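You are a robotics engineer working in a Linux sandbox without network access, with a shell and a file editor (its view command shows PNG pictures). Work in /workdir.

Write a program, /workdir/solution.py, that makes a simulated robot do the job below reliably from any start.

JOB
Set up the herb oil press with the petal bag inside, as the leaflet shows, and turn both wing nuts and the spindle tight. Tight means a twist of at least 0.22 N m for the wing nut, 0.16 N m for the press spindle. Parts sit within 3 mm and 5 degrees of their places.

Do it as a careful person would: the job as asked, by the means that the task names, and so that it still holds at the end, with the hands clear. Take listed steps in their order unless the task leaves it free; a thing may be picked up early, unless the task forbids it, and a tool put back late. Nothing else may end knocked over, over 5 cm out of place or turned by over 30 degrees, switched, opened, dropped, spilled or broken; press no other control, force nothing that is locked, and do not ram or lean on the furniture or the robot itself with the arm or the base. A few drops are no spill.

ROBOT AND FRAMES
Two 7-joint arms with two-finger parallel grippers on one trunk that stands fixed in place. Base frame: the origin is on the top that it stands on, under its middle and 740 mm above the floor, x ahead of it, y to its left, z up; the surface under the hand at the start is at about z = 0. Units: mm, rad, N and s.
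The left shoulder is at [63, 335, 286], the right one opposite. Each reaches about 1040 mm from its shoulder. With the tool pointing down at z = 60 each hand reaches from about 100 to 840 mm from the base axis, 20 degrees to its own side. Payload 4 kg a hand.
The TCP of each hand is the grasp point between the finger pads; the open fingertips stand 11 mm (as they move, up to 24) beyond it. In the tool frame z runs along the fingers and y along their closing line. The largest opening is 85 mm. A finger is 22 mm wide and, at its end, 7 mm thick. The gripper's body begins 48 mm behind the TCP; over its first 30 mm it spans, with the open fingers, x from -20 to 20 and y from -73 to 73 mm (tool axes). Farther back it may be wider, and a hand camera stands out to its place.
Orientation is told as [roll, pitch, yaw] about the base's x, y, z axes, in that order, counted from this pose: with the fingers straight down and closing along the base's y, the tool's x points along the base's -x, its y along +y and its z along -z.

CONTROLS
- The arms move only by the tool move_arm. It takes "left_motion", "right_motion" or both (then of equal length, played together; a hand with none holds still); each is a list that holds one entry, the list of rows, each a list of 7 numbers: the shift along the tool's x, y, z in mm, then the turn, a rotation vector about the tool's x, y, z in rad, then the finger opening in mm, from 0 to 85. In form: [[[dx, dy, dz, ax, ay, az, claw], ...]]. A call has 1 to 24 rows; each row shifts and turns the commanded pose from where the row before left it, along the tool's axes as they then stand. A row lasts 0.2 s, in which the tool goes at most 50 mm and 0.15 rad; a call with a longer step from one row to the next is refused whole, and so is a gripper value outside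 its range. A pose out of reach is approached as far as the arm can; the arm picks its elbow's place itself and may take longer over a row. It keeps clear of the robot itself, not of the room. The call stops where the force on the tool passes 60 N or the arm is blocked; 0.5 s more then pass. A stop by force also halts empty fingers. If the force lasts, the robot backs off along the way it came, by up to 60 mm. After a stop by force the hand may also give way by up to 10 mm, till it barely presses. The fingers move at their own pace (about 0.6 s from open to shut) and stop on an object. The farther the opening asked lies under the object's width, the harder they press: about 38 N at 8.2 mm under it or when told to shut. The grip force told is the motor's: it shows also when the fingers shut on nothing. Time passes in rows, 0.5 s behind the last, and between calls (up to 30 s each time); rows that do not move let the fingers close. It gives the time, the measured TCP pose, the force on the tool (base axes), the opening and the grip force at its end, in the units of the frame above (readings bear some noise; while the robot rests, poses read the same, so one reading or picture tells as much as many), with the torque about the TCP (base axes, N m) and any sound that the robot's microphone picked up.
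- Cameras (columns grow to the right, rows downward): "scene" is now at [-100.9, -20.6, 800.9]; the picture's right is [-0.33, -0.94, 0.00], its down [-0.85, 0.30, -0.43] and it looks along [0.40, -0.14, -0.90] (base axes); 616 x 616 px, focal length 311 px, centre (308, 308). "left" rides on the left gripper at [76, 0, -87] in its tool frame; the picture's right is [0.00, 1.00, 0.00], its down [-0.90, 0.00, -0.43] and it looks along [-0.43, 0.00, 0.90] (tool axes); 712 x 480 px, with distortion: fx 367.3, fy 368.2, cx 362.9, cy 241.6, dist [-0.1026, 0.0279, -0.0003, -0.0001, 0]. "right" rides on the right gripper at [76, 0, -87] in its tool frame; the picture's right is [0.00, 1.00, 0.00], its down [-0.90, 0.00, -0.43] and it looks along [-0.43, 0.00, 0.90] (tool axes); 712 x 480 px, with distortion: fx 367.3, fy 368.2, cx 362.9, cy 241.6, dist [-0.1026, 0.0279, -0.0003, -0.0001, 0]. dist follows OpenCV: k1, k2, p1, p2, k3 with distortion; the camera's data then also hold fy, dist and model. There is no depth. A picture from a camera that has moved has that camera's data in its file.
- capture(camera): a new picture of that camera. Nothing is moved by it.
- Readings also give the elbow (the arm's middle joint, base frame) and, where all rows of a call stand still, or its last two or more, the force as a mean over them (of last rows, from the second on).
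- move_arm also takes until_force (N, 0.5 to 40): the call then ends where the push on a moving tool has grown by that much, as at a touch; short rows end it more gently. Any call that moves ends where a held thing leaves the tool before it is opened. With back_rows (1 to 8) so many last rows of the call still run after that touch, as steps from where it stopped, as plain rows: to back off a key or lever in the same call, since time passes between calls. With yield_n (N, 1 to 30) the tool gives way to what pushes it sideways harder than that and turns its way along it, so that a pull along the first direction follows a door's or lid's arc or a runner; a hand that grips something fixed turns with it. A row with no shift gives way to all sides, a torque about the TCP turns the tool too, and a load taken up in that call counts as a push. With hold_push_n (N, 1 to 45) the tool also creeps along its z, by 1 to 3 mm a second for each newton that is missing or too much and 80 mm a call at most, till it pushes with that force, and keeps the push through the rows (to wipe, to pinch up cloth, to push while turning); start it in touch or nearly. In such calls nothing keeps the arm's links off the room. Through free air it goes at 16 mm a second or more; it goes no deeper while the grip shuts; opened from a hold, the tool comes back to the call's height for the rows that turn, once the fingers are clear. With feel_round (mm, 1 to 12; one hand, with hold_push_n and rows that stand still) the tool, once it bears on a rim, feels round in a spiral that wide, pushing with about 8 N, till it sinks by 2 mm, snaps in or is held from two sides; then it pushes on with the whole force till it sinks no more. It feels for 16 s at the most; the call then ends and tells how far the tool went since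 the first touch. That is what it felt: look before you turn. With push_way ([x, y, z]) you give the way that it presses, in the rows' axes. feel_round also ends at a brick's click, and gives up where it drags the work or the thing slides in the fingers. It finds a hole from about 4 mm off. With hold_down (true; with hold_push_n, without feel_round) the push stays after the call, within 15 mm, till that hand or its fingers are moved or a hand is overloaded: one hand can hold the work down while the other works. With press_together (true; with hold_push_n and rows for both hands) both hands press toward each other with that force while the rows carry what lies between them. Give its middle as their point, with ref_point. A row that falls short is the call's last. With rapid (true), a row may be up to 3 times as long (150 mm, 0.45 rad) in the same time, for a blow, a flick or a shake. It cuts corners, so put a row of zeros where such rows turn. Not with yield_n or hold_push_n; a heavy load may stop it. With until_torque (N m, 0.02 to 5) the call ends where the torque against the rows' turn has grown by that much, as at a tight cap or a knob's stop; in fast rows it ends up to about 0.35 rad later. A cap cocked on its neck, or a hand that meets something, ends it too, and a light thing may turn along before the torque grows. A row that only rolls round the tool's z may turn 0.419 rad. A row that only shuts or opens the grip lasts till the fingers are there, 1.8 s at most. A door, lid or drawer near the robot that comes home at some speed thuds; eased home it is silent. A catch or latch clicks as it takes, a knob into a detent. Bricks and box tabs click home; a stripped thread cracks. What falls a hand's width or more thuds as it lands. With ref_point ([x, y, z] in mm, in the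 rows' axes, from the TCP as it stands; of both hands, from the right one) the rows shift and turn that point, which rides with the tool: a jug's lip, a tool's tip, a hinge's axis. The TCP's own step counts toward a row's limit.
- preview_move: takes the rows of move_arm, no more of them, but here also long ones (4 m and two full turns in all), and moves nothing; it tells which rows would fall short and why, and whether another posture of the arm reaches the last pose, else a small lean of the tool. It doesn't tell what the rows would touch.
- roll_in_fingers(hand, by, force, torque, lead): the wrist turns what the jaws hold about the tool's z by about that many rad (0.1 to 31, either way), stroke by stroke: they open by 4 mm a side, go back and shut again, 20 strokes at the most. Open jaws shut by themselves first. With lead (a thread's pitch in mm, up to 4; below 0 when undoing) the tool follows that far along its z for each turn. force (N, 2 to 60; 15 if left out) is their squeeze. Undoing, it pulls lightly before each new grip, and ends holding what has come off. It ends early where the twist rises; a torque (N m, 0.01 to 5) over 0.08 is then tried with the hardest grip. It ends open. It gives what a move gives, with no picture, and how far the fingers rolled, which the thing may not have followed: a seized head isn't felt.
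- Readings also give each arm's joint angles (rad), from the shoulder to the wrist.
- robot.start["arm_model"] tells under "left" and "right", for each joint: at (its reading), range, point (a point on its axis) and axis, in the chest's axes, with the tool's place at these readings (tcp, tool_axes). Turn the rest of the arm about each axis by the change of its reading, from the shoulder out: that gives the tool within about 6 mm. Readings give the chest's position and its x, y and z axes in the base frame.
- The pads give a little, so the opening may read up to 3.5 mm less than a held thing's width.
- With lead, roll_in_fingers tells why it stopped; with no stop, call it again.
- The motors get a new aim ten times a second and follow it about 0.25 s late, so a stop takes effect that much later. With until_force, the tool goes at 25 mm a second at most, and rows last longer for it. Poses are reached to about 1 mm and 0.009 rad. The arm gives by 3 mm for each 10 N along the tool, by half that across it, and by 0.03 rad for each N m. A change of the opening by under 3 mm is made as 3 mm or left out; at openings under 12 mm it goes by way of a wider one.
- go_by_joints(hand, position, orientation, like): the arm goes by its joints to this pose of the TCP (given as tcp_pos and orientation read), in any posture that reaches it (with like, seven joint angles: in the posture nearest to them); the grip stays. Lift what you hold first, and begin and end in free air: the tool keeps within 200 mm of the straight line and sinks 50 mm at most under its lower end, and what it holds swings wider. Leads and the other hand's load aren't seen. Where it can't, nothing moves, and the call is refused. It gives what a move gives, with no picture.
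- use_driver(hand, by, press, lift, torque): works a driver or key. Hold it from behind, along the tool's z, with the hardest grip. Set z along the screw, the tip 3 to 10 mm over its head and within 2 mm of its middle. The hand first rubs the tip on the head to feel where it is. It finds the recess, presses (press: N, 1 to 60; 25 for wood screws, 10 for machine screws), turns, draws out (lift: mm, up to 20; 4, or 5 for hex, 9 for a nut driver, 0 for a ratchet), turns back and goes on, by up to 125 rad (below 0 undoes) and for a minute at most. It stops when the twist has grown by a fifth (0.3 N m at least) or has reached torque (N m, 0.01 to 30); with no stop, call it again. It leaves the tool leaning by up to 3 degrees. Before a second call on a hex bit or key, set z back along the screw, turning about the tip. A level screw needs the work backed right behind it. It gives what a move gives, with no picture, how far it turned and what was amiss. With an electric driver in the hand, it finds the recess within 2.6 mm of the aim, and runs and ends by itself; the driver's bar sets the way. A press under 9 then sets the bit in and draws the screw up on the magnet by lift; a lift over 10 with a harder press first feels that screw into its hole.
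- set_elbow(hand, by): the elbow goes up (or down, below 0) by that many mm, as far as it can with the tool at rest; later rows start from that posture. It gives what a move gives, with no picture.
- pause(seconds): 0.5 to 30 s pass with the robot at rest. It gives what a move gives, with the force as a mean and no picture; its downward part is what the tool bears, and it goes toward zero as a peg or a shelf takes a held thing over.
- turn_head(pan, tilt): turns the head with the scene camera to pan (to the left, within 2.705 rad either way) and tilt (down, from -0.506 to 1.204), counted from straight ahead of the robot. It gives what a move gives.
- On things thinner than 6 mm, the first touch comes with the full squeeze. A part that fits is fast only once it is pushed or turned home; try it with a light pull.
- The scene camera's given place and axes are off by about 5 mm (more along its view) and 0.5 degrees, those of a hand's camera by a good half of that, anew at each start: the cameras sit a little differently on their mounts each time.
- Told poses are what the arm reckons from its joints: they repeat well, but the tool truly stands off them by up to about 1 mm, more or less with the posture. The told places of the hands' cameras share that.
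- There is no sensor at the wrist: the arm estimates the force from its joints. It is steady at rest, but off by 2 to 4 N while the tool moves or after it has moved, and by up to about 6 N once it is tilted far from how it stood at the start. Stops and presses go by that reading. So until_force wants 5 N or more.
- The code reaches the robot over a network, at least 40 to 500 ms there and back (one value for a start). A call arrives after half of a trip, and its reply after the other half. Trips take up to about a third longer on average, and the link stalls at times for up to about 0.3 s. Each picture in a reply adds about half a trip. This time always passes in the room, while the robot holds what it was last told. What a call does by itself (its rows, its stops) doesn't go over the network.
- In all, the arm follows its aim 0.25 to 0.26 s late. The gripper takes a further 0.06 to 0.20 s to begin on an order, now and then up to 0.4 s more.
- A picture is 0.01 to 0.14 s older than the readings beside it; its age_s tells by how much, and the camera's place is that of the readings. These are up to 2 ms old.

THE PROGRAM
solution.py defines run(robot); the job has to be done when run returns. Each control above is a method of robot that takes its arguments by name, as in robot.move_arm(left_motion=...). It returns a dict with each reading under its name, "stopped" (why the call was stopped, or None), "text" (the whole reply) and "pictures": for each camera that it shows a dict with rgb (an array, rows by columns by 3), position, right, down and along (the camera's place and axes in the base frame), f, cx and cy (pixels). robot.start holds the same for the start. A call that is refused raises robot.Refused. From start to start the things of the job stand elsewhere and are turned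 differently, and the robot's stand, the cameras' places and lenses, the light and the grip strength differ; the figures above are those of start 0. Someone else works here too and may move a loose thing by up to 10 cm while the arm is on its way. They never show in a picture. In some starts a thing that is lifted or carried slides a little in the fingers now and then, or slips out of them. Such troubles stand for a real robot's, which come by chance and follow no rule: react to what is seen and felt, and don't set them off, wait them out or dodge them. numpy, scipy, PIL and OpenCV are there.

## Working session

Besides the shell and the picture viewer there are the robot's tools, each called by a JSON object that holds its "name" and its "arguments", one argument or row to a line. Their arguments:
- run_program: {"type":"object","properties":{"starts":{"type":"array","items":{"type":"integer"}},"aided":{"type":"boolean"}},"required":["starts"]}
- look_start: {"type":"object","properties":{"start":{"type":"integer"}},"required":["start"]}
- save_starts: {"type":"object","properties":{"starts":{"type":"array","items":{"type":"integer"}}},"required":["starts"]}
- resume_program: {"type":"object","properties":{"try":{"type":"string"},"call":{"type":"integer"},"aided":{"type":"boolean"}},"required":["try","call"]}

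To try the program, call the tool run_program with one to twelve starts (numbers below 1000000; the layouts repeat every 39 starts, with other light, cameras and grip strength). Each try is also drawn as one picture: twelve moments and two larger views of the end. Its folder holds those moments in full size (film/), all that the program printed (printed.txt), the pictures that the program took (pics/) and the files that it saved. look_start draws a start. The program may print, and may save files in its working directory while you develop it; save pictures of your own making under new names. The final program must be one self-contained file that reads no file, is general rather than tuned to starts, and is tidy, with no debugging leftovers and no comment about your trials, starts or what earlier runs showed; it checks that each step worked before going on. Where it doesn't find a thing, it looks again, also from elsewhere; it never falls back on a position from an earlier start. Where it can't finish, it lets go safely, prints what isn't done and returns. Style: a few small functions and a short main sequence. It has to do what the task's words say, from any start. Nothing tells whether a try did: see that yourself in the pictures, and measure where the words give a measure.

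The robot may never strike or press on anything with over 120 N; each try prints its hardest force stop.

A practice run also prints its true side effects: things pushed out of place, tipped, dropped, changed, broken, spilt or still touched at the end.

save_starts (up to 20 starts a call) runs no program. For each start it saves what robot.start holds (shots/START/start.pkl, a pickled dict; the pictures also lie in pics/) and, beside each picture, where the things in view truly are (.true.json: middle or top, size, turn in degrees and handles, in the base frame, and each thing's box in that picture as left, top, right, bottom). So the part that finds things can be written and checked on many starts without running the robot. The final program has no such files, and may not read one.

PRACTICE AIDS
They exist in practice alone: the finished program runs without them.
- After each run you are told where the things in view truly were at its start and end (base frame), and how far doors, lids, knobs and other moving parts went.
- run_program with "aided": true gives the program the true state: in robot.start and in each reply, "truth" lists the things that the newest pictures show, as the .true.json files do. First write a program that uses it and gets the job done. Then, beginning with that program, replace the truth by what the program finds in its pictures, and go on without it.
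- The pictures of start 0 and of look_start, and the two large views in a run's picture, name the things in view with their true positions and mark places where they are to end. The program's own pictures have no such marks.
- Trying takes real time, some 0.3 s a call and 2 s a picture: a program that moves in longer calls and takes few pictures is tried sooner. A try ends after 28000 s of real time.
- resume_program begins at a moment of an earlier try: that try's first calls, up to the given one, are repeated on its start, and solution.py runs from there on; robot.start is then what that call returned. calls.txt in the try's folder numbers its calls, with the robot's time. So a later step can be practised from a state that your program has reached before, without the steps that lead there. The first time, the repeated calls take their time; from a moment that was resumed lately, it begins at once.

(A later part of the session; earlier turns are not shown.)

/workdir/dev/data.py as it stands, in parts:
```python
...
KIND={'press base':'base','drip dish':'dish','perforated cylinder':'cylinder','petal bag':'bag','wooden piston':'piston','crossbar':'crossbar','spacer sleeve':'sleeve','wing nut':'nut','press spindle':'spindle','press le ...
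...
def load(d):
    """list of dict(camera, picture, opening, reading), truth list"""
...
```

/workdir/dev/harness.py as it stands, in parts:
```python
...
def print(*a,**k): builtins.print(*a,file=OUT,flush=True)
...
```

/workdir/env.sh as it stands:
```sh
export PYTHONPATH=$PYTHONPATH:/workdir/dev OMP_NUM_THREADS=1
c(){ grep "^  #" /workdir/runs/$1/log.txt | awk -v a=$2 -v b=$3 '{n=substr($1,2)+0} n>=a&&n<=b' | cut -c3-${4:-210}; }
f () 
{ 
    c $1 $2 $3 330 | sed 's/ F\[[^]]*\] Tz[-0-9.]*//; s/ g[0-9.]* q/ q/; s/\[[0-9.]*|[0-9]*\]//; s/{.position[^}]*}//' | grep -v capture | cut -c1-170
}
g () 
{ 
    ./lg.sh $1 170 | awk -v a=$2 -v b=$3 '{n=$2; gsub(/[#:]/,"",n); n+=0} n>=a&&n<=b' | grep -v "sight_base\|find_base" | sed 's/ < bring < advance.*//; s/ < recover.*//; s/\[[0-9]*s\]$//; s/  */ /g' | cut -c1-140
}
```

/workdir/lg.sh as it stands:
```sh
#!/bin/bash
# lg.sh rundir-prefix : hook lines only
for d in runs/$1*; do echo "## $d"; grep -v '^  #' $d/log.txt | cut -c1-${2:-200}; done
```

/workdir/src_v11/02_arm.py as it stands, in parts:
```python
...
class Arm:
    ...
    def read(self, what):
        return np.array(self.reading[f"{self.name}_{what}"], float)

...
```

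```bash
cd /workdir && . ./env.sh && ./lg.sh 037 150 | grep "^##\|TROUBLE"; ls runs/037_start101 | head -20; cat dev/hooks.py | head -120
```

```text
## runs/037_start101
TROUBLE #105: no bag was seen @ bring < advance < carry_out < _run_code < _run_module_as_main
TROUBLE #366: the right arm did not get through: stopped in row 13 (right hand): the held thing left the tool; the commanded pose is now the measured 
TROUBLE #538: something is in the way of the nut @ pick < bring < advance < carry_out
TROUBLE #607: the left arm did not get through: stopped in row 3 (left hand): the held thing left the tool; the commanded pose is now the measured one
## runs/037_start103
## runs/037_start107
## runs/037_start113
TROUBLE #333: the nut is not where it was @ inspect < bring < advance < carry_out
## runs/037_start116
## runs/037_start120
## runs/037_start126
## runs/037_start129
TROUBLE #328: the fingers did not get the nut @ pick < bring < advance < carry_out
TROUBLE #496: the right arm did not get through: stopped in row 4 (right hand): the held thing left the tool; the commanded pose is now the measured o
## runs/037_start133
## runs/037_start96
TROUBLE #434: the fingers did not get the nut @ pick < bring < advance < carry_out
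calls.txt
film
film.png
log.pkl
log.txt
pics
printed.txt
solution.py
state_0053.pkl
state_0080.pkl
state_0105.pkl
state_0147.pkl
state_0178.pkl
state_0190.pkl
state_0232.pkl
state_0259.pkl
state_0282.pkl
state_0306.pkl
state_0328.pkl
state_0354.pkl


import sys, time, traceback, pickle, builtins; sys.path.insert(0,'/workdir/dev')
from harness import Log, print as say
from data import KIND
cv2.setNumThreads(1)
np.set_printoptions(precision=1,suppress=True,linewidth=200)
G=globals(); R=[None]; ROOM=[None]
def vs(thing,frame=None):
    tr=[t for t in R[0].truth or [] if KIND.get(t['name'])==thing.kind]; th=thing if frame is None else thing.at(frame)
    tilt=np.degrees(np.arccos(np.clip(th.pose[2,2],-1,1)))
    if not tr: return f'{th.middle} t{tilt:.0f}'
    t=min(tr,key=lambda t:np.linalg.norm(th.middle-t['centre']))
    return f"{th.middle.round()} err{th.middle-t['centre']} t{tilt:.0f}/{t['tilt']:.0f}"
def hook(name,after=None,before=None):
    f=G[name]
    def g(*a,**k):
        t=time.process_time(); b=before(*a,**k) if before else None
        r=f(*a,**k)
        try:
            m=after(r,b,*a,**k) if after else ''
            if m is not None: say(f'{name} #{R[0].n} {m} [{time.process_time()-t:.0f}s]')
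        except Exception: say(traceback.format_exc())
        return r
    G[name]=g
def ready(room,b,*a):
    ROOM[0]=room
    return ' '.join(f'{t.kind[:3]}{t.middle.round().astype(int)}' for t in room.loose(*PARTS))+' mounts '+str([np.r_[a.mount[:3,3],np.degrees(rotation(a.mount))] for a in room.arms])
hook('get_ready',ready)
hook('next_move',lambda m,b,*a: f"{m.load.thing.kind} {m.purpose} {m.cost:.0f} {m.load.arm.name} w{m.load.hold.width}/{m.load.opening} tilt {np.degrees(lean(m.load.origin@m.load.grasp)):.0f}>{np.degrees(lean(m.place@m.load.grasp)):.0f} to {m.place[:3,3].round()}")
hook('inspect',lambda v,b,room,arm,th: f'{th.kind} {vs(th)} moved {np.linalg.norm(b-th.middle):.1f} sup {support(th,v,room.obstacles(th)):.2f}',lambda room,arm,th: th.middle)
hook('pick',lambda r,b,room,load,v: f'op {load.arm.load.opening} {vs(load.thing,load.arm.tool@inverse(load.arm.load.grasp))}')
hook('check_grasp',lambda r,b,room,arm,v: f'{vs(arm.load.thing)} sup {support(arm.load.thing,[v],room.obstacles(arm.load.thing)):.2f}'+(f' SLID {(inverse(b)@arm.load.grasp)[:3,3]} {np.degrees(rotation(inverse(b)@arm.load.grasp))}' if b is not arm.load.grasp else ''),lambda room,arm,v: arm.load.grasp)
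hook('sight_base',lambda r,b,room,v: f'{vs(room.base)} by {room.base.middle-b} sup {support(room.base,[v],room.obstacles(room.base)):.2f}',lambda room,v: room.base.middle)
hook('lower',lambda r,b,room,arm,place,mouth: f'calls {R[0].n-b} off {(arm.tool@inverse(arm.load.grasp))[:3,3]-place[:3,3]} F{arm.read("force")} {vs(arm.load.thing,arm.tool@inverse(arm.load.grasp))}',lambda *a: R[0].n)
hook('confirm',lambda r,b,room,arm,th,step,h: f'{vs(th)} local {(inverse(place_for(room,step,h))@th.pose)[:3,3]}')
hook('turn_nut',lambda r,b,*a: f'calls {R[0].n-b}',lambda *a: R[0].n)
hook('put_aside',lambda r,b,*a: '')
hook('twist_rises',lambda r,b,arm: f'{r} calls {R[0].n-b} T {arm.read("torque")[2]:.2f}',lambda arm: R[0].n)
hook('turn_spindle',lambda r,b,arm,p: f'calls {R[0].n-b}',lambda *a: R[0].n)
hook('look_again',lambda r,b,room,*a: ' '.join(f'{t.kind[:3]}{t.middle.round().astype(int)}' for t in room.loose(*PARTS)))
hook('find_base',lambda r,b,room: vs(room.base))
def dump(room,step):
    pickle.dump(dict(n=R[0].n,step=STEPS.index(step),things=[(t.kind,t.pose,t in room.fitted) for t in room.things],walls=(room.back,room.right,room.left),mounts=[a.mount for a in room.arms],openings=[a.opening for a in room.arms],start={k:v for k,v in R[0].start.items() if k!='pictures'}),open(f'state_{R[0].n:04d}.pkl','wb'))
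hook('advance',lambda *a: None,dump)
hook('carry_out',lambda r,b,room,step: f"==== {step.kind} done t={R[0].last['time_s']} real={time.time()-R[0].t0:.0f}")
_init=Trouble.__init__
def _told(self,*a):
    _init(self,*a); say(f'TROUBLE #{R[0].n}: {a[0]} @',' < '.join(f.name for f in traceback.extract_stack()[-2:-12:-1] if f.name not in ('g','run','<module>'))[:90])
Trouble.__init__=_told
_run=run
def run(robot):
    R[0]=Log(robot)
    try: _run(R[0])
    except Exception: say(traceback.format_exc()); builtins.print('CRASH',traceback.format_exc()[-300:])
```

```bash
cd /workdir && . ./env.sh && g 037_start101 0 300 | cut -c1-170 | head -70
```

```text
## runs/037_start101
get_ready #53 cro[ 378 -435 15] dis[196 195 24] pis[336 282 32] nut[ 300 -328 19] nut[ 319 -247 19] cyl[208 294 43] spi[ 347 -350 26] sle[ 3
next_move #53 dish fit 5 left w4.5/20.5 tilt 13>15 to [238. -47. 12.] 
inspect #61 dish [197. 195. 22.] err[-0.8 1. 0.4] t0/0 moved 1.6 sup 0.76 
next_move #61 dish fit 4 left w4.5/20.5 tilt 8>8 to [238. -47. 12.] 
pick #69 op 4.8 [198. 195. 68.] err[-0.5 0.1 1.1] t0/0 
check_grasp #73 [237. -46. 59.] err[-1. -1.2 1.3] t0/0 sup 0.71 SLID [-0. -0. -0.] [0. 0. 0.] 
lower #77 calls 4 off [-0.8 -0.2 0.4] F[-1. 1.7 0.7] [236. -48. 26.] err[-0.8 -0.4 0.8] t0/0 
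confirm #80 [236. -47. 25.] err[-1. 0.7 0.4] t0/0 local [-0.5 -1.1 0. ] 
carry_out #80 ==== dish done t=171.3 real=141 
next_move #80 cylinder fit 6 left w58/74 tilt 30>30 to [237. -48. 16.] 
inspect #87 cylinder [209. 295. 42.] err[0.4 0.9 0.9] t0/0 moved 1.6 sup 0.75 
next_move #87 cylinder fit 5 left w58/74 tilt 30>30 to [237. -48. 16.] 
pick #95 op 56.4 [209. 295. 87.] err[0.2 0.4 0.5] t0/0 
check_grasp #98 [237. -48. 84.] err[-0.1 -0.7 1.3] t0/0 sup 0.84 SLID [-0. -0. -0.] [-0. -0. -0.] 
lower #102 calls 4 off [-0.3 -0.5 1. ] F[0.7 0.6 1.3] [237. -48. 49.] err[-1.1 -0.6 1.2] t0/0 
confirm #105 [237. -47. 48.] err[-1.3 0.3 0.3] t0/0 local [-0.5 -0.6 0. ] 
carry_out #105 ==== cylinder done t=213.8 real=179 
TROUBLE #105: no bag was seen @ bring < advance < carry_out < _run_code < _run_module_as_main
look_again #147 cro[ 378 -435 15] pis[336 282 32] nut[ 300 -328 19] nut[ 319 -247 19] spi[ 347 -350 26] sle[ 310 -181 8] sle[ 388 -182 9] ba
next_move #147 bag fit 9 left w45/61 tilt 59>15 to [238. -47. 68.] 
inspect #154 bag [368. 81. 23.] err[0.1 1.5 0. ] t74/78 moved 1.2 sup 0.71 
next_move #154 bag fit 9 left w45/61 tilt 59>15 to [238. -47. 68.] 
pick #166 op 44.1 [368. 82. 68.] err[-0. 1.5 0.4] t73/78 
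check_grasp #170 [237. -46. 128.] err[-0.6 -0. -0.6] t0/6 sup 0.73 SLID [-0. -0. -0.] [0. 0. 0.] 
lower #175 calls 5 off [-0.1 0.1 -4.5] F[-0.7 -0.3 -0.6] [237. -47. 81.] err[ 0. -0.5 -0.5] t0/6 
confirm #178 [236. -45. 40.] err[-0.7 0.1 0.2] t0/0 local [-2.6 -1. 0. ] 
confirm #184 [237. -45. 41.] err[-1.1 1.4 0.8] t0/0 local [-2.3 -1.2 0. ] 
confirm #190 [239. -48. 41.] err[-0.1 0.8 0.6] t0/0 local [1. 1. 0.] 
carry_out #190 ==== bag done t=380.1 real=361 
next_move #190 piston fit 4 left w20/36 tilt 1>0 to [237. -47. 58.] 
inspect #194 piston [338. 282. 32.] err[0.4 0.6 0.2] t0/0 moved 2.1 sup 0.78 
next_move #194 piston fit 3 left w20/36 tilt 0>0 to [237. -47. 58.] 
pick #202 op 19.9 [339. 282. 77.] err[0.9 0.6 0.1] t1/0 
check_grasp #205 [236. -47. 133.] err[ 0.2 -0.7 1. ] t0/0 sup 0.58 SLID [ 0. -0. -0.] [-0. -0. 0.] 
check_grasp #211 [237. -46. 111.] err[ 1.2 -0.4 0.3] t0/3 sup 0.66 SLID [-0. -0. -0.] [-0. -0. -0.] 
check_grasp #217 [237. -46. 112.] err[ 1.2 -0.1 -0.1] t0/2 sup 0.67 SLID [ 0. -0. -0.] [-0. 0. -0.] 
check_grasp #225 [236. -46. 108.] err[-2.1 -0. -2.5] t0/3 sup 0.76 SLID [ 3.1 -0. -3.1] [-0. -0. 0.] 
lower #229 calls 24 off [-1.9 0.3 -2.3] F[1.4 1.3 2.1] [235. -46. 79.] err[-1.7 1. -3.1] t0/3 
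confirm #232 [236. -45. 81.] err[-0.6 0.9 0.5] t0/0 local [-1.5 -0.7 0. ] 
carry_out #232 ==== piston done t=439.2 real=477 
next_move #232 sleeve stand 25 right w18/34 tilt 37>53 to [360. -86. 0.] 
inspect #240 sleeve [ 388. -182. 9.] err[ 0. 1.2 -0.2] t90/90 moved 0.2 sup 0.90 
next_move #240 sleeve stand 25 right w18/34 tilt 30>60 to [360. -86. 0.] 
pick #249 op 18.1 [ 388. -182. 55.] err[ 0.2 1.2 -0.2] t90/90 
check_grasp #253 [359. -84. 54.] err[0.3 2.4 0. ] t0/0 sup 0.92 SLID [ 2.2 -0. 1.6] [-0. 0. 0.] 
lower #257 calls 4 off [ 0. 0.2 -0.1] F[0.1 0.5 2.6] [360. -86. 25.] err[ 0.1 3.2 -0.2] t0/0 
next_move #259 sleeve fit 4 right w18/34 tilt 0>0 to [ 238. -117. 61.] 
inspect #263 sleeve [360. -87. 25.] err[-0.3 1.2 -0.2] t0/0 moved 1.1 sup 0.92 
next_move #263 sleeve fit 3 right w18/34 tilt 0>0 to [ 238. -117. 61.] 
pick #270 op 18.1 [360. -88. 70.] err[-0.1 0.3 -0.1] t0/0 
check_grasp #272 [ 238. -117. 195.] err[-0.3 -0.5 -0.3] t0/0 sup 0.77 SLID [-0. 0. 0.] [ 0. -0. -0.] 
lower #279 calls 7 off [-0. -0.5 -0.8] F[-0.9 0.7 -0.5] [ 238. -117. 85.] err[-0.2 0.6 -0.9] t1/0 
confirm #282 [ 238. -116. 86.] err[-0.2 1.8 -0.1] t0/0 local [-0.6 0.3 0. ] 
carry_out #282 ==== sleeve done t=577.0 real=727 
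next_move #282 sleeve stand 29 right w18/34 tilt 22>68 to [ 360. -146. 0.] 
inspect #286 sleeve [ 311. -181. 9.] err[-0.4 0.8 -0. ] t90/90 moved 0.7 sup 0.86 
next_move #286 sleeve stand 30 right w18/34 tilt 23>68 to [ 360. -146. 0.] 
pick #296 op 17.7 [ 310. -181. 54.] err[0. 1. 0.6] t90/90 
check_grasp #300 [ 360. -145. 52.] err[ 0.1 1.3 -0.7] t0/0 sup 0.88 SLID [2.4 0. 0.2] [ 0. 0. -0.] 
```

```bash
cd /workdir && cat src/05_job.py
```

```text
# ---------------------------------------------------------------- finding things

def views_round(room, arm, centre, height, aside, rolls):
    """Pictures from above a place, with the hand rolled to several sides of it."""
    heading, views = np.arctan2(*(centre - arm.shoulder)[1::-1]) + np.pi, []
    arm.opening = WIDE_OPEN
    for roll in rolls:
        tool = pose((*centre[:2], height), (heading + roll) * Z) @ DOWN @ pose(aside * X)
        if arm.reaches(tool) and np.min(room.gaps(arm, tool, hand_spheres(WIDE_OPEN))) > 15:
            room.go(arm, tool)
            views.append(arm.look())
    return views


def overview(room, centre):
    return views_round(room, nearest_arm(room, centre), centre, 313, 60, (-2.1, 0, 2.1))


def head_view(robot, pan=0.0):
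    robot.turn_head(pan=pan, tilt=1.1)
    return View(robot.capture(camera="scene")["pictures"]["scene"])


def get_ready(robot, arms):
    """Finds the table, the base and the boards, and how the hands' cameras truly sit; then the parts."""
    for arm in arms:
        arm.unfold()
    for pan in (0.0, 0.3, -0.3):
        room = read_scene(head_view(robot, pan))
        room.arms, first_guess, views = arms, room.base.pose, []
        room.things += [Thing("column", pose((*place[:2], 0))) for place in (0 * Z, *(arm.shoulder for arm in arms))]
        for arm, board in zip(arms, sorted(room.all("board"), key=lambda board: -board.middle[1])):
            views += overview(room, board.middle + 50 * X)
            if not calibrate(views_round(room, arm, room.base.middle, 200, 0, (2.25, 0.75, -0.75, -2.25)), room.base):
                break
        else:
            for thing in room.all("board", "leaflet"):
                thing.pose = pose((room.base.pose - first_guess)[:3, 3]) @ thing.pose
            find_fixtures(views, room)
            find_walls(views, room)
            identify(room, views)
            return room
    raise Trouble("the press base was not found")


def find_base(room):
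    """Makes sure of the base's place, and looks for it with the head if it is not there."""
    for span in (12, 30):
        arm = nearest_arm(room, room.base.middle)
        views = views_round(room, arm, room.base.middle, 260, 0, (-1.2, 1.2))
        base = refit(room.base, views, room, span)
        if support(base, views, room.obstacles(room.base)) > 0.55:
            return room.relocate(room.base, base.pose)
        room.go(arm, arm.home)
        seen = read_scene(head_view(arm.robot)).base.pose
        room.relocate(room.base, max(spins(seen, 2), key=lambda frame: frame[:3, 0] @ room.base.pose[:3, 0]))
    raise Trouble("the press base is not to be found any more")


def look_again(room, kind, hints):
    """Looks for parts that are not where they were: about the hints and the boards, then all over the table."""
    inside = np.array([(220, room.right + 200, 0), (room.back - 220, room.left - 200, 0)])
    rounds = [[*hints, *(board.middle + 50 * X for board in room.all("board"))],
              [room.base.middle], grid(inside[:, 0], np.linspace(*inside[:, 1], 4), [0])]
    views = []
    for centres in rounds:
        for centre in sorted(np.clip(centres, *inside), key=lambda centre: -centre[1]):
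            views += overview(room, centre)
        for thing in room.loose(*PARTS):
            near = nearest_views(views, thing.middle, room)
            if not (near and convincing(refit(thing, near, room, 3), near, room, 1, thing)):
                room.things.remove(thing)
        identify(room, views)
        if room.loose(kind):
            return
    raise Trouble(f"no {kind} is to be seen")


def inspect(room, arm, thing):
    """Looks at a thing from two sides and fits it closely."""
    views, arm.opening = [], WIDE_OPEN
    for _ in range(2):
        room.go(arm, viewpoint(room, arm, thing, views))
        views.append(arm.look())
    frame = fit_closely(thing, views, room) if thing.kind in PARTS else refit(thing, views, room, 6, UPRIGHT).pose
    if not convincing(thing.at(frame), views, room, 0.85, thing):
        raise Trouble(f"the {thing.kind} is not where it was")
    thing.pose = frame
    return views


# ---------------------------------------------------------------- picking up and putting down

def holding(arm):
    return arm.load is not None and arm.read("opening") > arm.opening + 1.5


def pick(room, load, views):
    arm, thing = load.arm, load.thing
    thing.pose, arm.opening = load.origin, load.opening
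    room.go(arm, backed(thing.pose @ load.grasp, APPROACH))
    last = arm.look()
    if not convincing(refit(thing, [last], room, 3, UPRIGHT), [last], room, 0.7, thing):
        raise Trouble(f"the {thing.kind} has been moved")
    thing.pose = refine(thing, thing.pose, [*views, last], room.obstacles(thing), FREE if lean(thing.pose) > 1e-3 else UPRIGHT)
    goal = ideal = thing.pose @ load.grasp
    if np.min(room.gaps(arm, ideal, BULK, thing)) < 0:
        goal = pose(ideal[:3, 3], arm.tool[:3, :3])
    if load.hold.skew:      # a lying nut's lower wing is only caught by a fingertip that slides on the ground
        goal = raised(goal, -1)
    arm.straight(backed(goal, 25))
    arm.move(line(arm.tool, goal, 5), until_force=8)
    if apart(arm.tool, goal) > 4:
        raise Trouble(f"something is in the way of the {thing.kind}")
    arm.settle(goal)
    width = arm.grip(load.hold.width - load.hold.squeeze)
    if abs(width - load.hold.width) > 3 + load.hold.width / 25 + 4 * (load.hold.steepest < 0) or width < arm.opening + 1.5:
        raise Trouble(f"the fingers did not get the {thing.kind}")
    off = inverse(ideal) @ arm.tool      # the pads bring the thing into line, all but along and about their faces
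    arm.load = replace(load, origin=thing.pose, grasp=load.grasp @ pose(off[:3, 3] * (1, 0, 1), rotation(off) * Y), opening=width)
    arm.straight(raised(arm.tool, APPROACH), 12)


def spindle_cant(spindle, tool, view, others):
    """The turn by which the spindle's short knob sits askew between the pads; its shank shows it, where that is in view."""
    pivot = pose(moved(spindle.pose, spindle.prisms[-1].corners).mean(0), tool[:3, :3])
    turns = np.array([pivot @ pose(turn=cant * X) @ inverse(pivot) for cant in np.linspace(-0.24, 0.24, 25)])
    shank, knob = (Thing("spindle", spindle.pose, prisms) for prisms in (spindle.prisms[:1], spindle.prisms[1:]))
    found, length = edge_support(shank, turns @ spindle.pose, IN_PLACE, [view], [knob, *others], 0.7)
    shares = (found / np.maximum(length, 30))[:, 0]
    return turns[shares.argmax()] if shares.max() > max(0.55, shares[11:14].max() + 0.25) else pose()


def check_grasp(room, arm, view):
    """Sees whether the held thing has slid or tilted between the pads, and corrects the grasp."""
    load, tool = arm.load, arm.tool
    if not holding(arm):
        raise Trouble(f"the {load.thing.kind} has slipped out of the fingers")
    thing, others, pads = load.thing, room.obstacles(load.thing), tool @ pose((fingertip(load.opening) - 10) * Z)
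    thing.pose = tool @ inverse(load.grasp)
    slides = grid(np.arange(-12, 13, 1.5), [0], np.arange(-6, 25, 1.5)) @ tool[:3, :3].T
    across = tool[:3, 1]      # an offset this way is the camera's own error: it is fitted, but not believed
    freedom = np.array([(*across, 0, 0, 0), (*tool[:3, 0], 0, 0, 0), (*tool[:3, 2], 0, 0, 0), (0, 0, 0, *across)])
    fits = [best_fit(thing, [(0, thing.pose)], [view], others, freedom[:1])]
    for tilts, twists in (([0], freedom[:3]), (np.linspace(-1.1, 1.1, 23), freedom)):
        turns = np.array([pads @ pose(turn=tilt * Y) @ inverse(pads) @ fits[0].pose for tilt in tilts])
        guesses = [(0, fits[0].pose), *best_frames(thing, turns, slides, [view], others, 1, 4)]
        fits.append(best_fit(thing, guesses, [view], others, twists))
    kept, slid, tilted = fits
    has_tilted = (np.linalg.norm(rotation(inverse(thing.pose) @ tilted.pose)) > 0.17
                  and all(clearly_better(tilted, fit, view, others) for fit in (kept, slid)))
    fit = tilted if has_tilted else slid if clearly_better(slid, kept, view, others) else kept
    cant = spindle_cant(fit, tool, view, others) if thing.kind == "spindle" else pose()
    thing.pose = pose((thing.middle - fit.middle) @ across * across) @ cant @ fit.pose
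    load.grasp = inverse(thing.pose) @ tool
    if has_tilted:
        raise Trouble(f"the {thing.kind} has tilted in the fingers")


def probes(tool):
    """Offsets at which a mouth is sought.  They reach farther along the pads' faces, most of all in a slanted grasp."""
    lattice = grid(np.arange(-4, 5), np.arange(-2, 3)) @ [(1.7, 0), (0.85, 1.5)]
    nearest = np.argsort(np.linalg.norm(lattice / (3 if lean(tool) > 0.2 else 1.4, 1), axis=1))
    across = unit(tool[:3, 1] * (1, 1, 0))
    return lattice[[nearest[0], *nearest[:15]]] @ [np.cross(across, Z), across]


def sink(arm, goal, step):
    """Goes straight down to a goal till the held thing bears on something; tells how far above the goal that is."""
    above = raised(goal, arm.tool[2, 3] - goal[2, 3] + 1)
    arm.move([above] * (apart(above, arm.tool) > 1.3) + line(above, goal, step), until_force=6)
    if not holding(arm):
        raise Trouble(f"the {arm.load.thing.kind} has slipped out of the fingers")
    return arm.tool[2, 3] - goal[2, 3]


def lower(room, arm, place, mouth):
    """Lowers the held thing till it rests; where it catches at the mouth that lies above the place, tries round about."""
    load = arm.load
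    near_enough, beyond = (max(2.5, mouth / 3), 4) if mouth else (5, 15)
    for probe in probes(place @ load.grasp) if mouth else [0 * Z] * 3:
        goal = pose(probe) @ place @ load.grasp
        arm.straight(raised(goal, max(arm.tool[2, 3] - goal[2, 3], mouth + 4)), 15)
        if sink(arm, raised(goal, mouth + 4), 5) < 2.5:
            arm.settle(raised(goal, mouth + 4), inverse(load.grasp)[:3, 3])
            if near_enough < sink(arm, raised(goal, -beyond), 3 + 2 * (mouth > 50)) - beyond < mouth - 4:
                arm.feel_down()
            if arm.tool[2, 3] - goal[2, 3] < near_enough:
                return
        arm.straight(raised(arm.tool, max(goal[2, 3] + mouth - arm.tool[2, 3], 0) + 8), 10)
        check_grasp(room, arm, arm.look())
    raise Trouble(f"the {load.thing.kind} does not go in")


def release(arm):
    load = arm.load
    load.thing.pose, arm.load = arm.tool @ inverse(load.grasp), None
    arm.grip(load.hold.width + 10)


def withdraw(arm):
    arm.straight(backed(arm.tool, APPROACH), 15)


def set_down(room, arm, place):
    mouth = HOLDER_TOP * (apart(place, room.all("holder")[0].pose) < 8)
    room.go(arm, raised(place @ arm.load.grasp, mouth + HOVER))
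    check_grasp(room, arm, arm.look())
    lower(room, arm, place, mouth)
    release(arm)
    withdraw(arm)


def resting_places(room, thing, frame, purpose):
    """Where a thing that lay at a frame may be put down: the poses, their costs, and the height to come from."""
    if (purpose, thing.kind) == ("stand", "spindle"):
        return spins(room.all("holder")[0].pose), 0, HOLDER_TOP + HOVER
    return *free_places(room, thing, attitude_for(thing, frame, purpose)), HOVER


def put_aside(room, arm, failures):
    """Puts the held thing down on free ground: on its foot if that can be done and has not failed."""
    load = arm.load
    load.thing.pose = arm.tool @ inverse(load.grasp)
    arm.straight(raised(arm.tool, max(1, POST_TOP + 25 - moved(load.thing.pose, load.thing.corners)[:, 2].min())), 15)
    for frame, purpose in ((load.origin, "stand"), (load.origin, "shift"), (load.thing.pose, "shift"))[failures:]:
        cost, place = best_place(room, load, *resting_places(room, load.thing, frame, purpose))
        if np.isfinite(cost):
            return set_down(room, arm, place)


def let_go(room, arm):
    """Frees a hand after a trouble: what it still holds is put aside, or else let go where it comes to rest."""
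    for failures in range(3):
        if holding(arm):
            with suppress(Trouble):
                put_aside(room, arm, failures)
    if holding(arm):
        arm.move(line(arm.tool, raised(arm.tool, 25 - arm.tool[2, 3]), 5), until_force=6)
    if arm.load:
        release(arm)
    arm.grip(max(arm.opening, arm.read("opening") + 8))
    arm.move(line(arm.tool, backed(arm.tool, APPROACH * (arm.tool[2, 3] < 200)), 15))


# ---------------------------------------------------------------- the steps of the leaflet

@dataclass
class Step:
    """A part and the heights of its foot: at the end, where it is lowered to, and where it meets what takes it."""
    name: str
    kind: str
    seat: float
    rest: float
    mouth: float
    x: float = 0.0
    pitch: float = 0.0


STEPS = [
    Step("the drip dish into the base's ring", "dish", 12, 12, 16.5),
    Step("the cylinder into the dish", "cylinder", 16, 16, 22),
    Step("the petal bag into the cylinder", "bag", 22, 68, 80),
    Step("the piston onto the bag", "piston", 58, 58, 80),
    *(Step("a sleeve onto a post", "sleeve", SHOULDER_TOP, SHOULDER_TOP, POST_TOP, x) for x in (POST_X, -POST_X)),
    Step("the crossbar onto the sleeves", "crossbar", 111, 111, POST_TOP),
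    *(Step("a wing nut onto a post, tight", "nut", 124.5, 131.5, POST_TOP, x, 1.25) for x in (POST_X, -POST_X)),
    Step("the spindle into the crossbar, tight", "spindle", 104.5, 120.5, 125, 0, 4),
]


def place_for(room, step, height):
    place = room.base.pose @ pose((step.x, 0, height))
    if step.kind == "piston":
        place[:2, 3] = room.all("cylinder")[0].middle[:2]
    return place


def in_press(room, thing, step, highest):
    """Whether a part stands straight on a step's axis, between its seat and a height; the bag has more play."""
    local, play = inverse(place_for(room, step, 0)) @ thing.pose, 3 if step.kind == "bag" else 1
    x, y, z = moved(local, [thing.centre])[0] - thing.centre
    return np.hypot(x, y) < 2 + play and step.seat - 3 < z < highest + 3 and local[2, 2] > np.cos(0.08 * play)


@dataclass
class Move:
    """A part's next move: into the press ("fit"), onto its foot ("stand"), or as it lies to a better place ("shift")."""
    purpose: str
    cost: float
    load: Load
    place: np.ndarray


DETOURS = {"fit": 0, "stand": 6, "shift": 18}      # about what the moves cost that have to follow


def plan_move(room, thing, step, purpose):
    if all(prism.round for prism in thing.prisms):
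        thing.pose = thing.pose @ pose(turn=level_bearing(thing.pose) * Z)
    if purpose == "fit":
        targets = spins(place_for(room, step, step.rest), 2 if thing.kind == "crossbar" else 24), 0, step.mouth - step.rest + HOVER
    else:
        targets = resting_places(room, thing, thing.pose, purpose)
    cost, load, place = best_plan(room, thing, purpose, *targets)
    shifts = sum(count for (*_, tried), count in room.tried.items() if tried == purpose == "shift")
    return Move(purpose, cost + DETOURS[purpose] + 2 * shifts, load, place)


def next_move(room, things, step):
    """The best move for one of these things; if none can be grasped, one that takes a neighbour out of the way."""
    best = Move("", np.inf, None, None)
    for purpose, thing in product(DETOURS, things):
        if best.cost > DETOURS[purpose] + 7:
            best = min(best, plan_move(room, thing, step, purpose), key=lambda move: move.cost)
    for other in sorted(room.loose(*PARTS), key=lambda other: apart(other.pose, things[0].pose)):
        if not best.load and other not in things and np.linalg.norm(other.middle - things[0].middle) < other.radius + 80:
            best = plan_move(room, other, step, "shift")
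    if not best.load:
        raise Trouble(f"the {step.kind} cannot be grasped")
    return best


def sight_base(room, view):
    """Corrects the base's place by a picture from just above it."""
    base = refit(room.base, [view], room, 6, UPRIGHT)
    if not convincing(base, [view], room, 0.85, room.base):
        raise Trouble("the press base has been moved")
    room.relocate(room.base, base.pose)


def confirm(room, arm, thing, step, height):
    """Draws the hand back and sees whether a part stands in the press at a height; if not, finds out how it stands."""
    withdraw(arm)
    place, others = place_for(room, step, height), room.obstacles(thing)
    thing.pose = place @ pose(turn=rotation(inverse(place) @ thing.pose)[2] * Z)
    view = arm.look()
    sight_base(room, view)
    place = place_for(room, step, height)
    guesses = best_frames(thing, spins(place, 36 if step.pitch else 2), grid((-1, 0, 1), (-1, 0, 1), [0]), [view], others, 1, 2)
    fit = best_fit(thing, guesses, [view], others, FLAT)
    if convincing(fit, [view], room, 0.85, thing) and in_press(room, fit, step, height):
        thing.pose = fit.pose
    else:
        inspect(room, arm, thing)


def start_thread(arm, axis, pitch):
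    """Gives a gripped wing nut or spindle a first stroke about its axis, with a light push."""
    grasp = inverse(axis) @ arm.tool
    arm.move([axis @ pose(-(1 + pitch * angle / (2 * np.pi)) * Z, -angle * Z) @ grasp for angle in np.linspace(0, 1.3, 11)],
             until_torque=STROKE_TWIST)


def put_in(room, arm, step, place):
    """Lowers the held part into the press; the spindle's thread is started before it is let go."""
    load, mouth, spin = arm.load, step.mouth - step.rest, inverse(place_for(room, step, step.rest)) @ place
    room.go(arm, raised(place @ load.grasp, mouth + HOVER))
    view = arm.look()
    check_grasp(room, arm, view)
    sight_base(room, view)
    lower(room, arm, place_for(room, step, step.rest) @ spin, mouth)
    if step.kind == "spindle":
        start_thread(arm, arm.tool @ inverse(load.grasp), step.pitch)
    release(arm)
    confirm(room, arm, load.thing, step, step.rest if step.pitch else step.seat)


def come_down(room, thing, at, headings, opening):
    """Brings the nearer hand straight down to a part in the press, at the heading that suits its wrist."""
    tools = np.array([pose(at, heading * Z) @ DOWN for heading in headings])
    arms = [arm for arm in room.arms if arm.reaches(tools).any()]
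    if not arms:
        raise Trouble(f"the {thing.kind} is out of reach")
    arm = min(arms, key=lambda arm: apart(arm.tool, tools[0]))
    tool, arm.opening = tools[np.abs(arm.joints(tools)[:, 5] + 0.7).argmin()], opening
    room.go(arm, backed(tool, 35))
    arm.move(line(arm.tool, tool, 5), until_force=8)
    if apart(arm.tool, tool) > 4:
        raise Trouble(f"something is in the way of the {thing.kind}")
    return arm, tool


def centre_bag(room, bag, step):
    """If the bag has landed off the middle, draws it there with the shut fingertips on its top."""
    for _ in range(3):
        top = place_for(room, step, step.seat + bag.corners[:, 2].max())[:3, 3]
        off = (top - bag.middle) * (1, 1, 0)
        if np.linalg.norm(off) < 1.8 or not in_press(room, bag, step, step.seat):
            return
        clear_of_posts = yaw_of(room.base.pose) + np.pi / 4 + np.arange(4) * np.pi / 2
        arm, _ = come_down(room, bag, top - off + (fingertip(0) - 1) * Z, clear_of_posts, 0)
        pressed = raised(arm.tool, -1.5)
        arm.follow([pressed, pressed, *line(pressed, pose(off + 1.2 * unit(off)) @ pressed, 1.5)])
        confirm(room, arm, bag, step, step.seat)


def bring(room, step):
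    """Makes one move with a part that a step needs."""
    if not room.loose(step.kind):
        raise Trouble(f"no {step.kind} was seen")
    move = next_move(room, room.loose(step.kind), step)
    arm, thing = move.load.arm, move.load.thing
    if (move.purpose, thing.kind) == ("stand", "spindle"):
        inspect(room, arm, room.all("holder")[0])
    views = inspect(room, arm, thing)
    move = next_move(room, [thing], step) if thing.kind == step.kind else plan_move(room, thing, step, "shift")
    if not move.load or move.load.thing is not thing:
        return
    arm = move.load.arm
    room.tried[arm, move.load.hold.width, move.purpose] += 1
    pick(room, move.load, views)
    if move.purpose == "fit":
        put_in(room, arm, step, move.place)
    else:
        set_down(room, arm, move.place)


# ---------------------------------------------------------------- turning tight

STROKE = (-1.7, 1.6)            # the last joint's angles between which the fingers drive a wing nut
NUT_LOOSE, NUT_CLEAR = 21, 48   # openings: round the hub without pinching it, and clear of the wings
WING_LEVER = 0.043              # m: the twist on a wing nut for each newton with which it presses the fingers apart
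STROKE_TWIST, NUT_TWIST, SPINDLE_TWIST = 0.33, 0.42, 0.25      # well above what is asked, since the torque is only estimated


def twist_rises(arm):
    """Goes on in small steps from where a stroke met resistance; tells whether the nut is tight.

    The twist is the mean of two estimates: the rise of the arm's torque, and how hard the wings press the fingers apart.
    """
    torques = []
    for _ in range(20):
        torques.append(arm.read("torque")[2])
        if (torques[-1] - min(torques) + WING_LEVER * arm.read("grasp_force")) / 2 > NUT_TWIST:
            return True
        arm.roll(0.035)
    return False


def turn_nut(arm, hold, pitch):
    """Starts a wing nut in a firm grip, then drives it by its wings, half a turn at a time, till it is tight."""
    if abs(arm.grip(hold.width - hold.squeeze) - hold.width) > 3:
        raise Trouble("the fingers did not get the wing nut's hub")
    start_thread(arm, arm.tool @ DOWN, pitch)
    arm.grip(NUT_LOOSE)
    for _ in range(24):
        if arm.roll(max(0.05, STROKE[1] - arm.present_joints()[5]), until_torque=STROKE_TWIST) and twist_rises(arm):
            arm.opening = NUT_LOOSE + 13
            return arm.roll(-0.5)
        if arm.present_joints()[5] > STROKE[1] - 0.1:
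            arm.opening = NUT_CLEAR
            arm.roll(STROKE[0] - STROKE[1], then=NUT_LOOSE)
    raise Trouble("the wing nut does not get tight")


def turn_spindle(arm, pitch):
    for _ in range(6):
        stopped = arm.call("roll_in_fingers", hand=arm.name, by=12.5, force=10, torque=SPINDLE_TWIST, lead=pitch)
        arm.opening = float(arm.read("opening"))
        if stopped and "torque" in stopped:
            return
        if stopped:
            break
    raise Trouble("the spindle does not get tight")


def tighten(room, thing, step):
    """Takes a started wing nut or spindle between the fingers and turns it tight."""
    hold = HOLDS[thing.kind][0]
    tips = place_for(room, step, 0)[:3, 3] * (1, 1, 0) + (thing.pose[2, 3] + hold.low) * Z
    headings = yaw_of(thing.pose) - np.pi / 2 + np.array(hold.bearings or np.arange(12) * np.pi / 6)
    arm, tool = come_down(room, thing, tips + fingertip(hold.width) * Z, headings, hold.width + 12)
    arm.settle(tool)
    if thing.kind == "nut":
        turn_nut(arm, hold, step.pitch)
    else:
        turn_spindle(arm, step.pitch)
    confirm(room, arm, thing, step, step.seat)


# ---------------------------------------------------------------- the job

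def advance(room, step):
    """Does the next thing that a step needs; tells whether the step is done."""
    highest = step.rest if step.pitch else step.seat
    thing = next((thing for thing in room.loose(step.kind) if in_press(room, thing, step, highest)), None)
    if thing is None:
        bring(room, step)
        return False
    if step.pitch:
        tighten(room, thing, step)
    elif step.kind == "bag":
        centre_bag(room, thing, step)
    if in_press(room, thing, step, step.seat):
        room.fitted.append(thing)
    return thing in room.fitted


def recover(room, step):
    hints = [arm.tool[:3, 3] for arm in room.arms if apart(arm.tool, arm.home) > 30]
    for arm in room.arms:
        let_go(room, arm)
    find_base(room)
    look_again(room, step.kind, hints)


def carry_out(room, step):
    room.tried.clear()
    troubles = []
    for _ in range(24):
        try:
            if troubles and troubles[-1]:
                recover(room, step)
            if advance(room, step):
                return
            troubles.append(None)
        except Trouble as trouble:
            troubles.append(trouble)
            if sum(map(bool, troubles)) > 9:
                raise
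    raise Trouble(f"the {step.kind} does not stay in its place")


def clear_hands(room):
    for arm in room.arms:
        with suppress(Trouble):
            let_go(room, arm)
            room.go(arm, arm.home)


def run(robot):
    room, open_steps = None, list(STEPS)
    try:
        room = get_ready(robot, [Arm(robot, name) for name in ("left", "right")])
        while open_steps:
            carry_out(room, open_steps[0])
            open_steps.pop(0)
        print("The press is set up; both wing nuts and the spindle are tight.")
    except Trouble as trouble:
        print(f"Stopped because {trouble}. Not done: {'; '.join(step.name for step in open_steps)}.")
    if room:
        clear_hands(room)
```

```bash
cd /workdir && . ./env.sh && sed -n 1,60p dev/harness.py && cat dev/replay.py | head -50
```

```text
"""dev only: wraps the robot, logs calls and truth"""
import time,pickle,numpy as np,builtins
OUT=open("log.txt","a")
def print(*a,**k): builtins.print(*a,file=OUT,flush=True)
class Log:
    def __init__(s,robot):
        s.r=robot; s.start=robot.start; s.Refused=robot.Refused; s.n=0; s.t0=time.time(); s.truth=robot.start.get('truth'); s.f=open('log.pkl','wb'); s.last=robot.start
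        pickle.dump(('start',{},{k:v for k,v in robot.start.items() if k!='pictures'}),s.f)
    def __getattr__(s,name):
        def f(**k):
            s.n+=1; t=time.time()
            try: r=getattr(s.r,name)(**k)
            except s.Refused as e: print(f'  #{s.n} {name} REFUSED {e}'); raise
            if r.get('truth'): s.truth=r['truth']
            pickle.dump((name,k,{a:(b if a!='pictures' else {c:{x:y for x,y in p.items() if x!='rgb'} for c,p in b.items()}) for a,b in r.items()}),s.f); s.f.flush()
            h=k.get('hand') or ('left' if 'left_motion' in k else 'right')
            if 'time_s' in r:
                s.last=r; rows=k.get(h+'_motion'); opt={a:(np.round(b,2).tolist() if not isinstance(b,str) else b) for a,b in k.items() if 'motion' not in a and a!='hand'}
                extra={a:b for a,b in r.items() if not a.startswith(('left','right','chest','head','time','text','truth','pictures','stopped'))}
                print(f"  #{s.n} t{r['time_s']} {h[0]} {name if name!='move_arm' else len(rows[0])} {opt or ''} p{r[h+'_tcp_pos']} o{r[h+'_orientation']} F{r[h+'_force']} Tz{r[h+'_torque'][2]} op{rows[0][-1][6] if rows else ''}/{r[h+'_opening']} g{r[h+'_grasp_force']} q{np.round(r[h+'_joint angles'],1).tolist()} {r['stopped'] or ''} {extra or ''} [{time.time()-t:.1f}|{time.time()-s.t0:.0f}]".replace(', ',','),flush=True)
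            else: print(f"  #{s.n} {name} {k.get('camera','')} {r['text'][:200] if name!='capture' else ''} [{time.time()-t:.1f}]",flush=True)
            return r
        return f
    def true(s,word):
        return [(t['centre'],t['yaw'],t['tilt']) for t in s.truth or [] if word in t['name']]
"""dev: pictures and room states of a hooked run"""
import sys,pickle,types,glob; sys.path.insert(0,'/workdir/dev')
from lib import *
def state(d,n):
    f=[f for f in sorted(glob.glob(d+'/state_*.pkl')) if int(f[-8:-4])<=n][-1]; S=pickle.load(open(f,'rb'))
    robot=types.SimpleNamespace(start=S['start']); things=[Thing(k,p) for k,p,_ in S['things']]
    room=Room(things,*S['walls'],[Arm(robot,h) for h in('left','right')],[t for t,s in zip(things,S['things']) if s[2]])
    L=log(d); last=[r for _,_,r in L[:n+1] if 'time_s' in r and 'left_tcp_pos' in r][-1]
    for a,m,o in zip(room.arms,S['mounts'],S['openings']): a.mount=m; a.reading=last; a.opening=o
    return room,STEPS[S['step']]
_cache={}
def view(d,n,room):
    """the view of call n (a capture)"""
    if d not in _cache: _cache[d]=log(d)
    L=_cache[d]; caps=[i for i,l in enumerate(L) if l[0]=='capture']; assert n in caps,[c for c in caps if abs(c-n)<9]
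    files=[f for f in sorted(glob.glob(d+'/pics/*.png'),key=lambda f:int(f.split('/')[-1].split('_')[0])) if '/000_' not in f]
    cam=L[n][1]['camera']; p=dict(L[n][2]['pictures'][cam]); p['rgb']=cv2.imread(files[caps.index(n)])[...,::-1].copy()
    if cam=='scene': return View(p)
    r=[r for _,_,r in L[:n] if 'left_tcp_pos' in r][-1]; a=[a for a in room.arms if a.name==cam][0]
    v=View(p,a.mount,hand_model(tool_of(r,cam),r[cam+'_opening'])); v.truth=L[n][2].get('truth'); v.tool=tool_of(r,cam); return v
def captures(d,a,b):
    if d not in _cache: _cache[d]=log(d)
    return [i for i,l in enumerate(_cache[d]) if l[0]=='capture' and a<=i<=b]
```

```bash
cd /workdir && . ./env.sh && cat > /tmp/m1.py <<'E'
import sys,glob,pickle,numpy as np
from data import KIND
def log(d):
    f=open(d+'/log.pkl','rb'); out=[]
    while True:
        try: out.append(pickle.load(f))
        except EOFError: return out
np.set_printoptions(precision=1,suppress=True,linewidth=200)
rows=[]
for d in sorted(glob.glob('runs/03[3-9]_start*')):
    try: L=log(d)
    except Exception: continue
    if 'is set up' not in open(d+'/printed.txt').read(): continue
    last={}
    for _,_,r in L:
        for t in r.get('truth') or []:
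            k=KIND.get(t['name'],t['name'])
            last[k]=t
    if 'base' not in last: continue
    b=np.array(last['base']['centre'][:2]); o={k:np.array(last[k]['centre'][:2])-b for k in('dish','cylinder','bag','piston','crossbar','spindle')}
    rows.append([np.linalg.norm(o[k]) for k in o])
    if max(rows[-1])>1.7: print(d[5:],' '.join(f'{k[:3]}{v}' for k,v in o.items()),'tilt',last['piston']['tilt'],last['bag']['tilt'])
rows=np.array(rows); print(len(rows),rows.mean(0),rows.max(0))
E
python /tmp/m1.py; sed -n 1,200p src/01_shapes.py | grep -n "SHAPES\|dish\|cylinder\|piston\|bag" | head -20
```

```text
033_start55 dis[1. 0.] cyl[1. 0.] bag[ 0. -1.] pis[2. 0.] cro[0. 0.] spi[0. 0.] tilt 0 0
036_start64 dis[1. 0.] cyl[0. 1.] bag[-1.  1.] pis[0. 2.] cro[0. 0.] spi[0. 0.] tilt 0 0
036_start71 dis[0. 0.] cyl[0. 1.] bag[0. 1.] pis[-1.  2.] cro[0. 0.] spi[0. 0.] tilt 0 0
036_start75 dis[ 1. -1.] cyl[ 0. -2.] bag[0. 0.] pis[-1. -2.] cro[0. 0.] spi[0. 0.] tilt 0 0
036_start90 dis[1. 0.] cyl[2. 1.] bag[-1.  0.] pis[1. 0.] cro[0. 1.] spi[0. 1.] tilt 0 0
037_start101 dis[-1.  0.] cyl[-1.  1.] bag[1. 0.] pis[-2.  2.] cro[1. 0.] spi[1. 0.] tilt 0 0
037_start113 dis[ 1. -1.] cyl[ 1. -1.] bag[ 0. -1.] pis[ 1. -2.] cro[0. 0.] spi[0. 0.] tilt 0 0
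037_start96 dis[0. 0.] cyl[ 1. -1.] bag[2. 1.] pis[ 1. -2.] cro[-1. -1.] spi[-1. -1.] tilt 0 0
29 [0.8 0.9 0.9 1.3 0.6 0.6] [1.4 2.2 2.2 2.8 1.4 1.4]
193:SHAPES = {
197:    "dish": [rod(45, 0, 26, bore=42, colour="white"), rod(42, 0, 3.5, colour="white"), rod(23, 3.5, 10, colour="white")],
198:    "cylinder": [rod(28.9, 0, 63.8, bore=25.9, colour="dark")],
199:    "bag": [Cushion(23, 36.4, 4.2, "yellow")],
200:    "piston": [rod(22.5, 0, 2.5), rod(25, 2.5, 10, colour="brown"), rod(10, 10, 46, colour="brown")],
```

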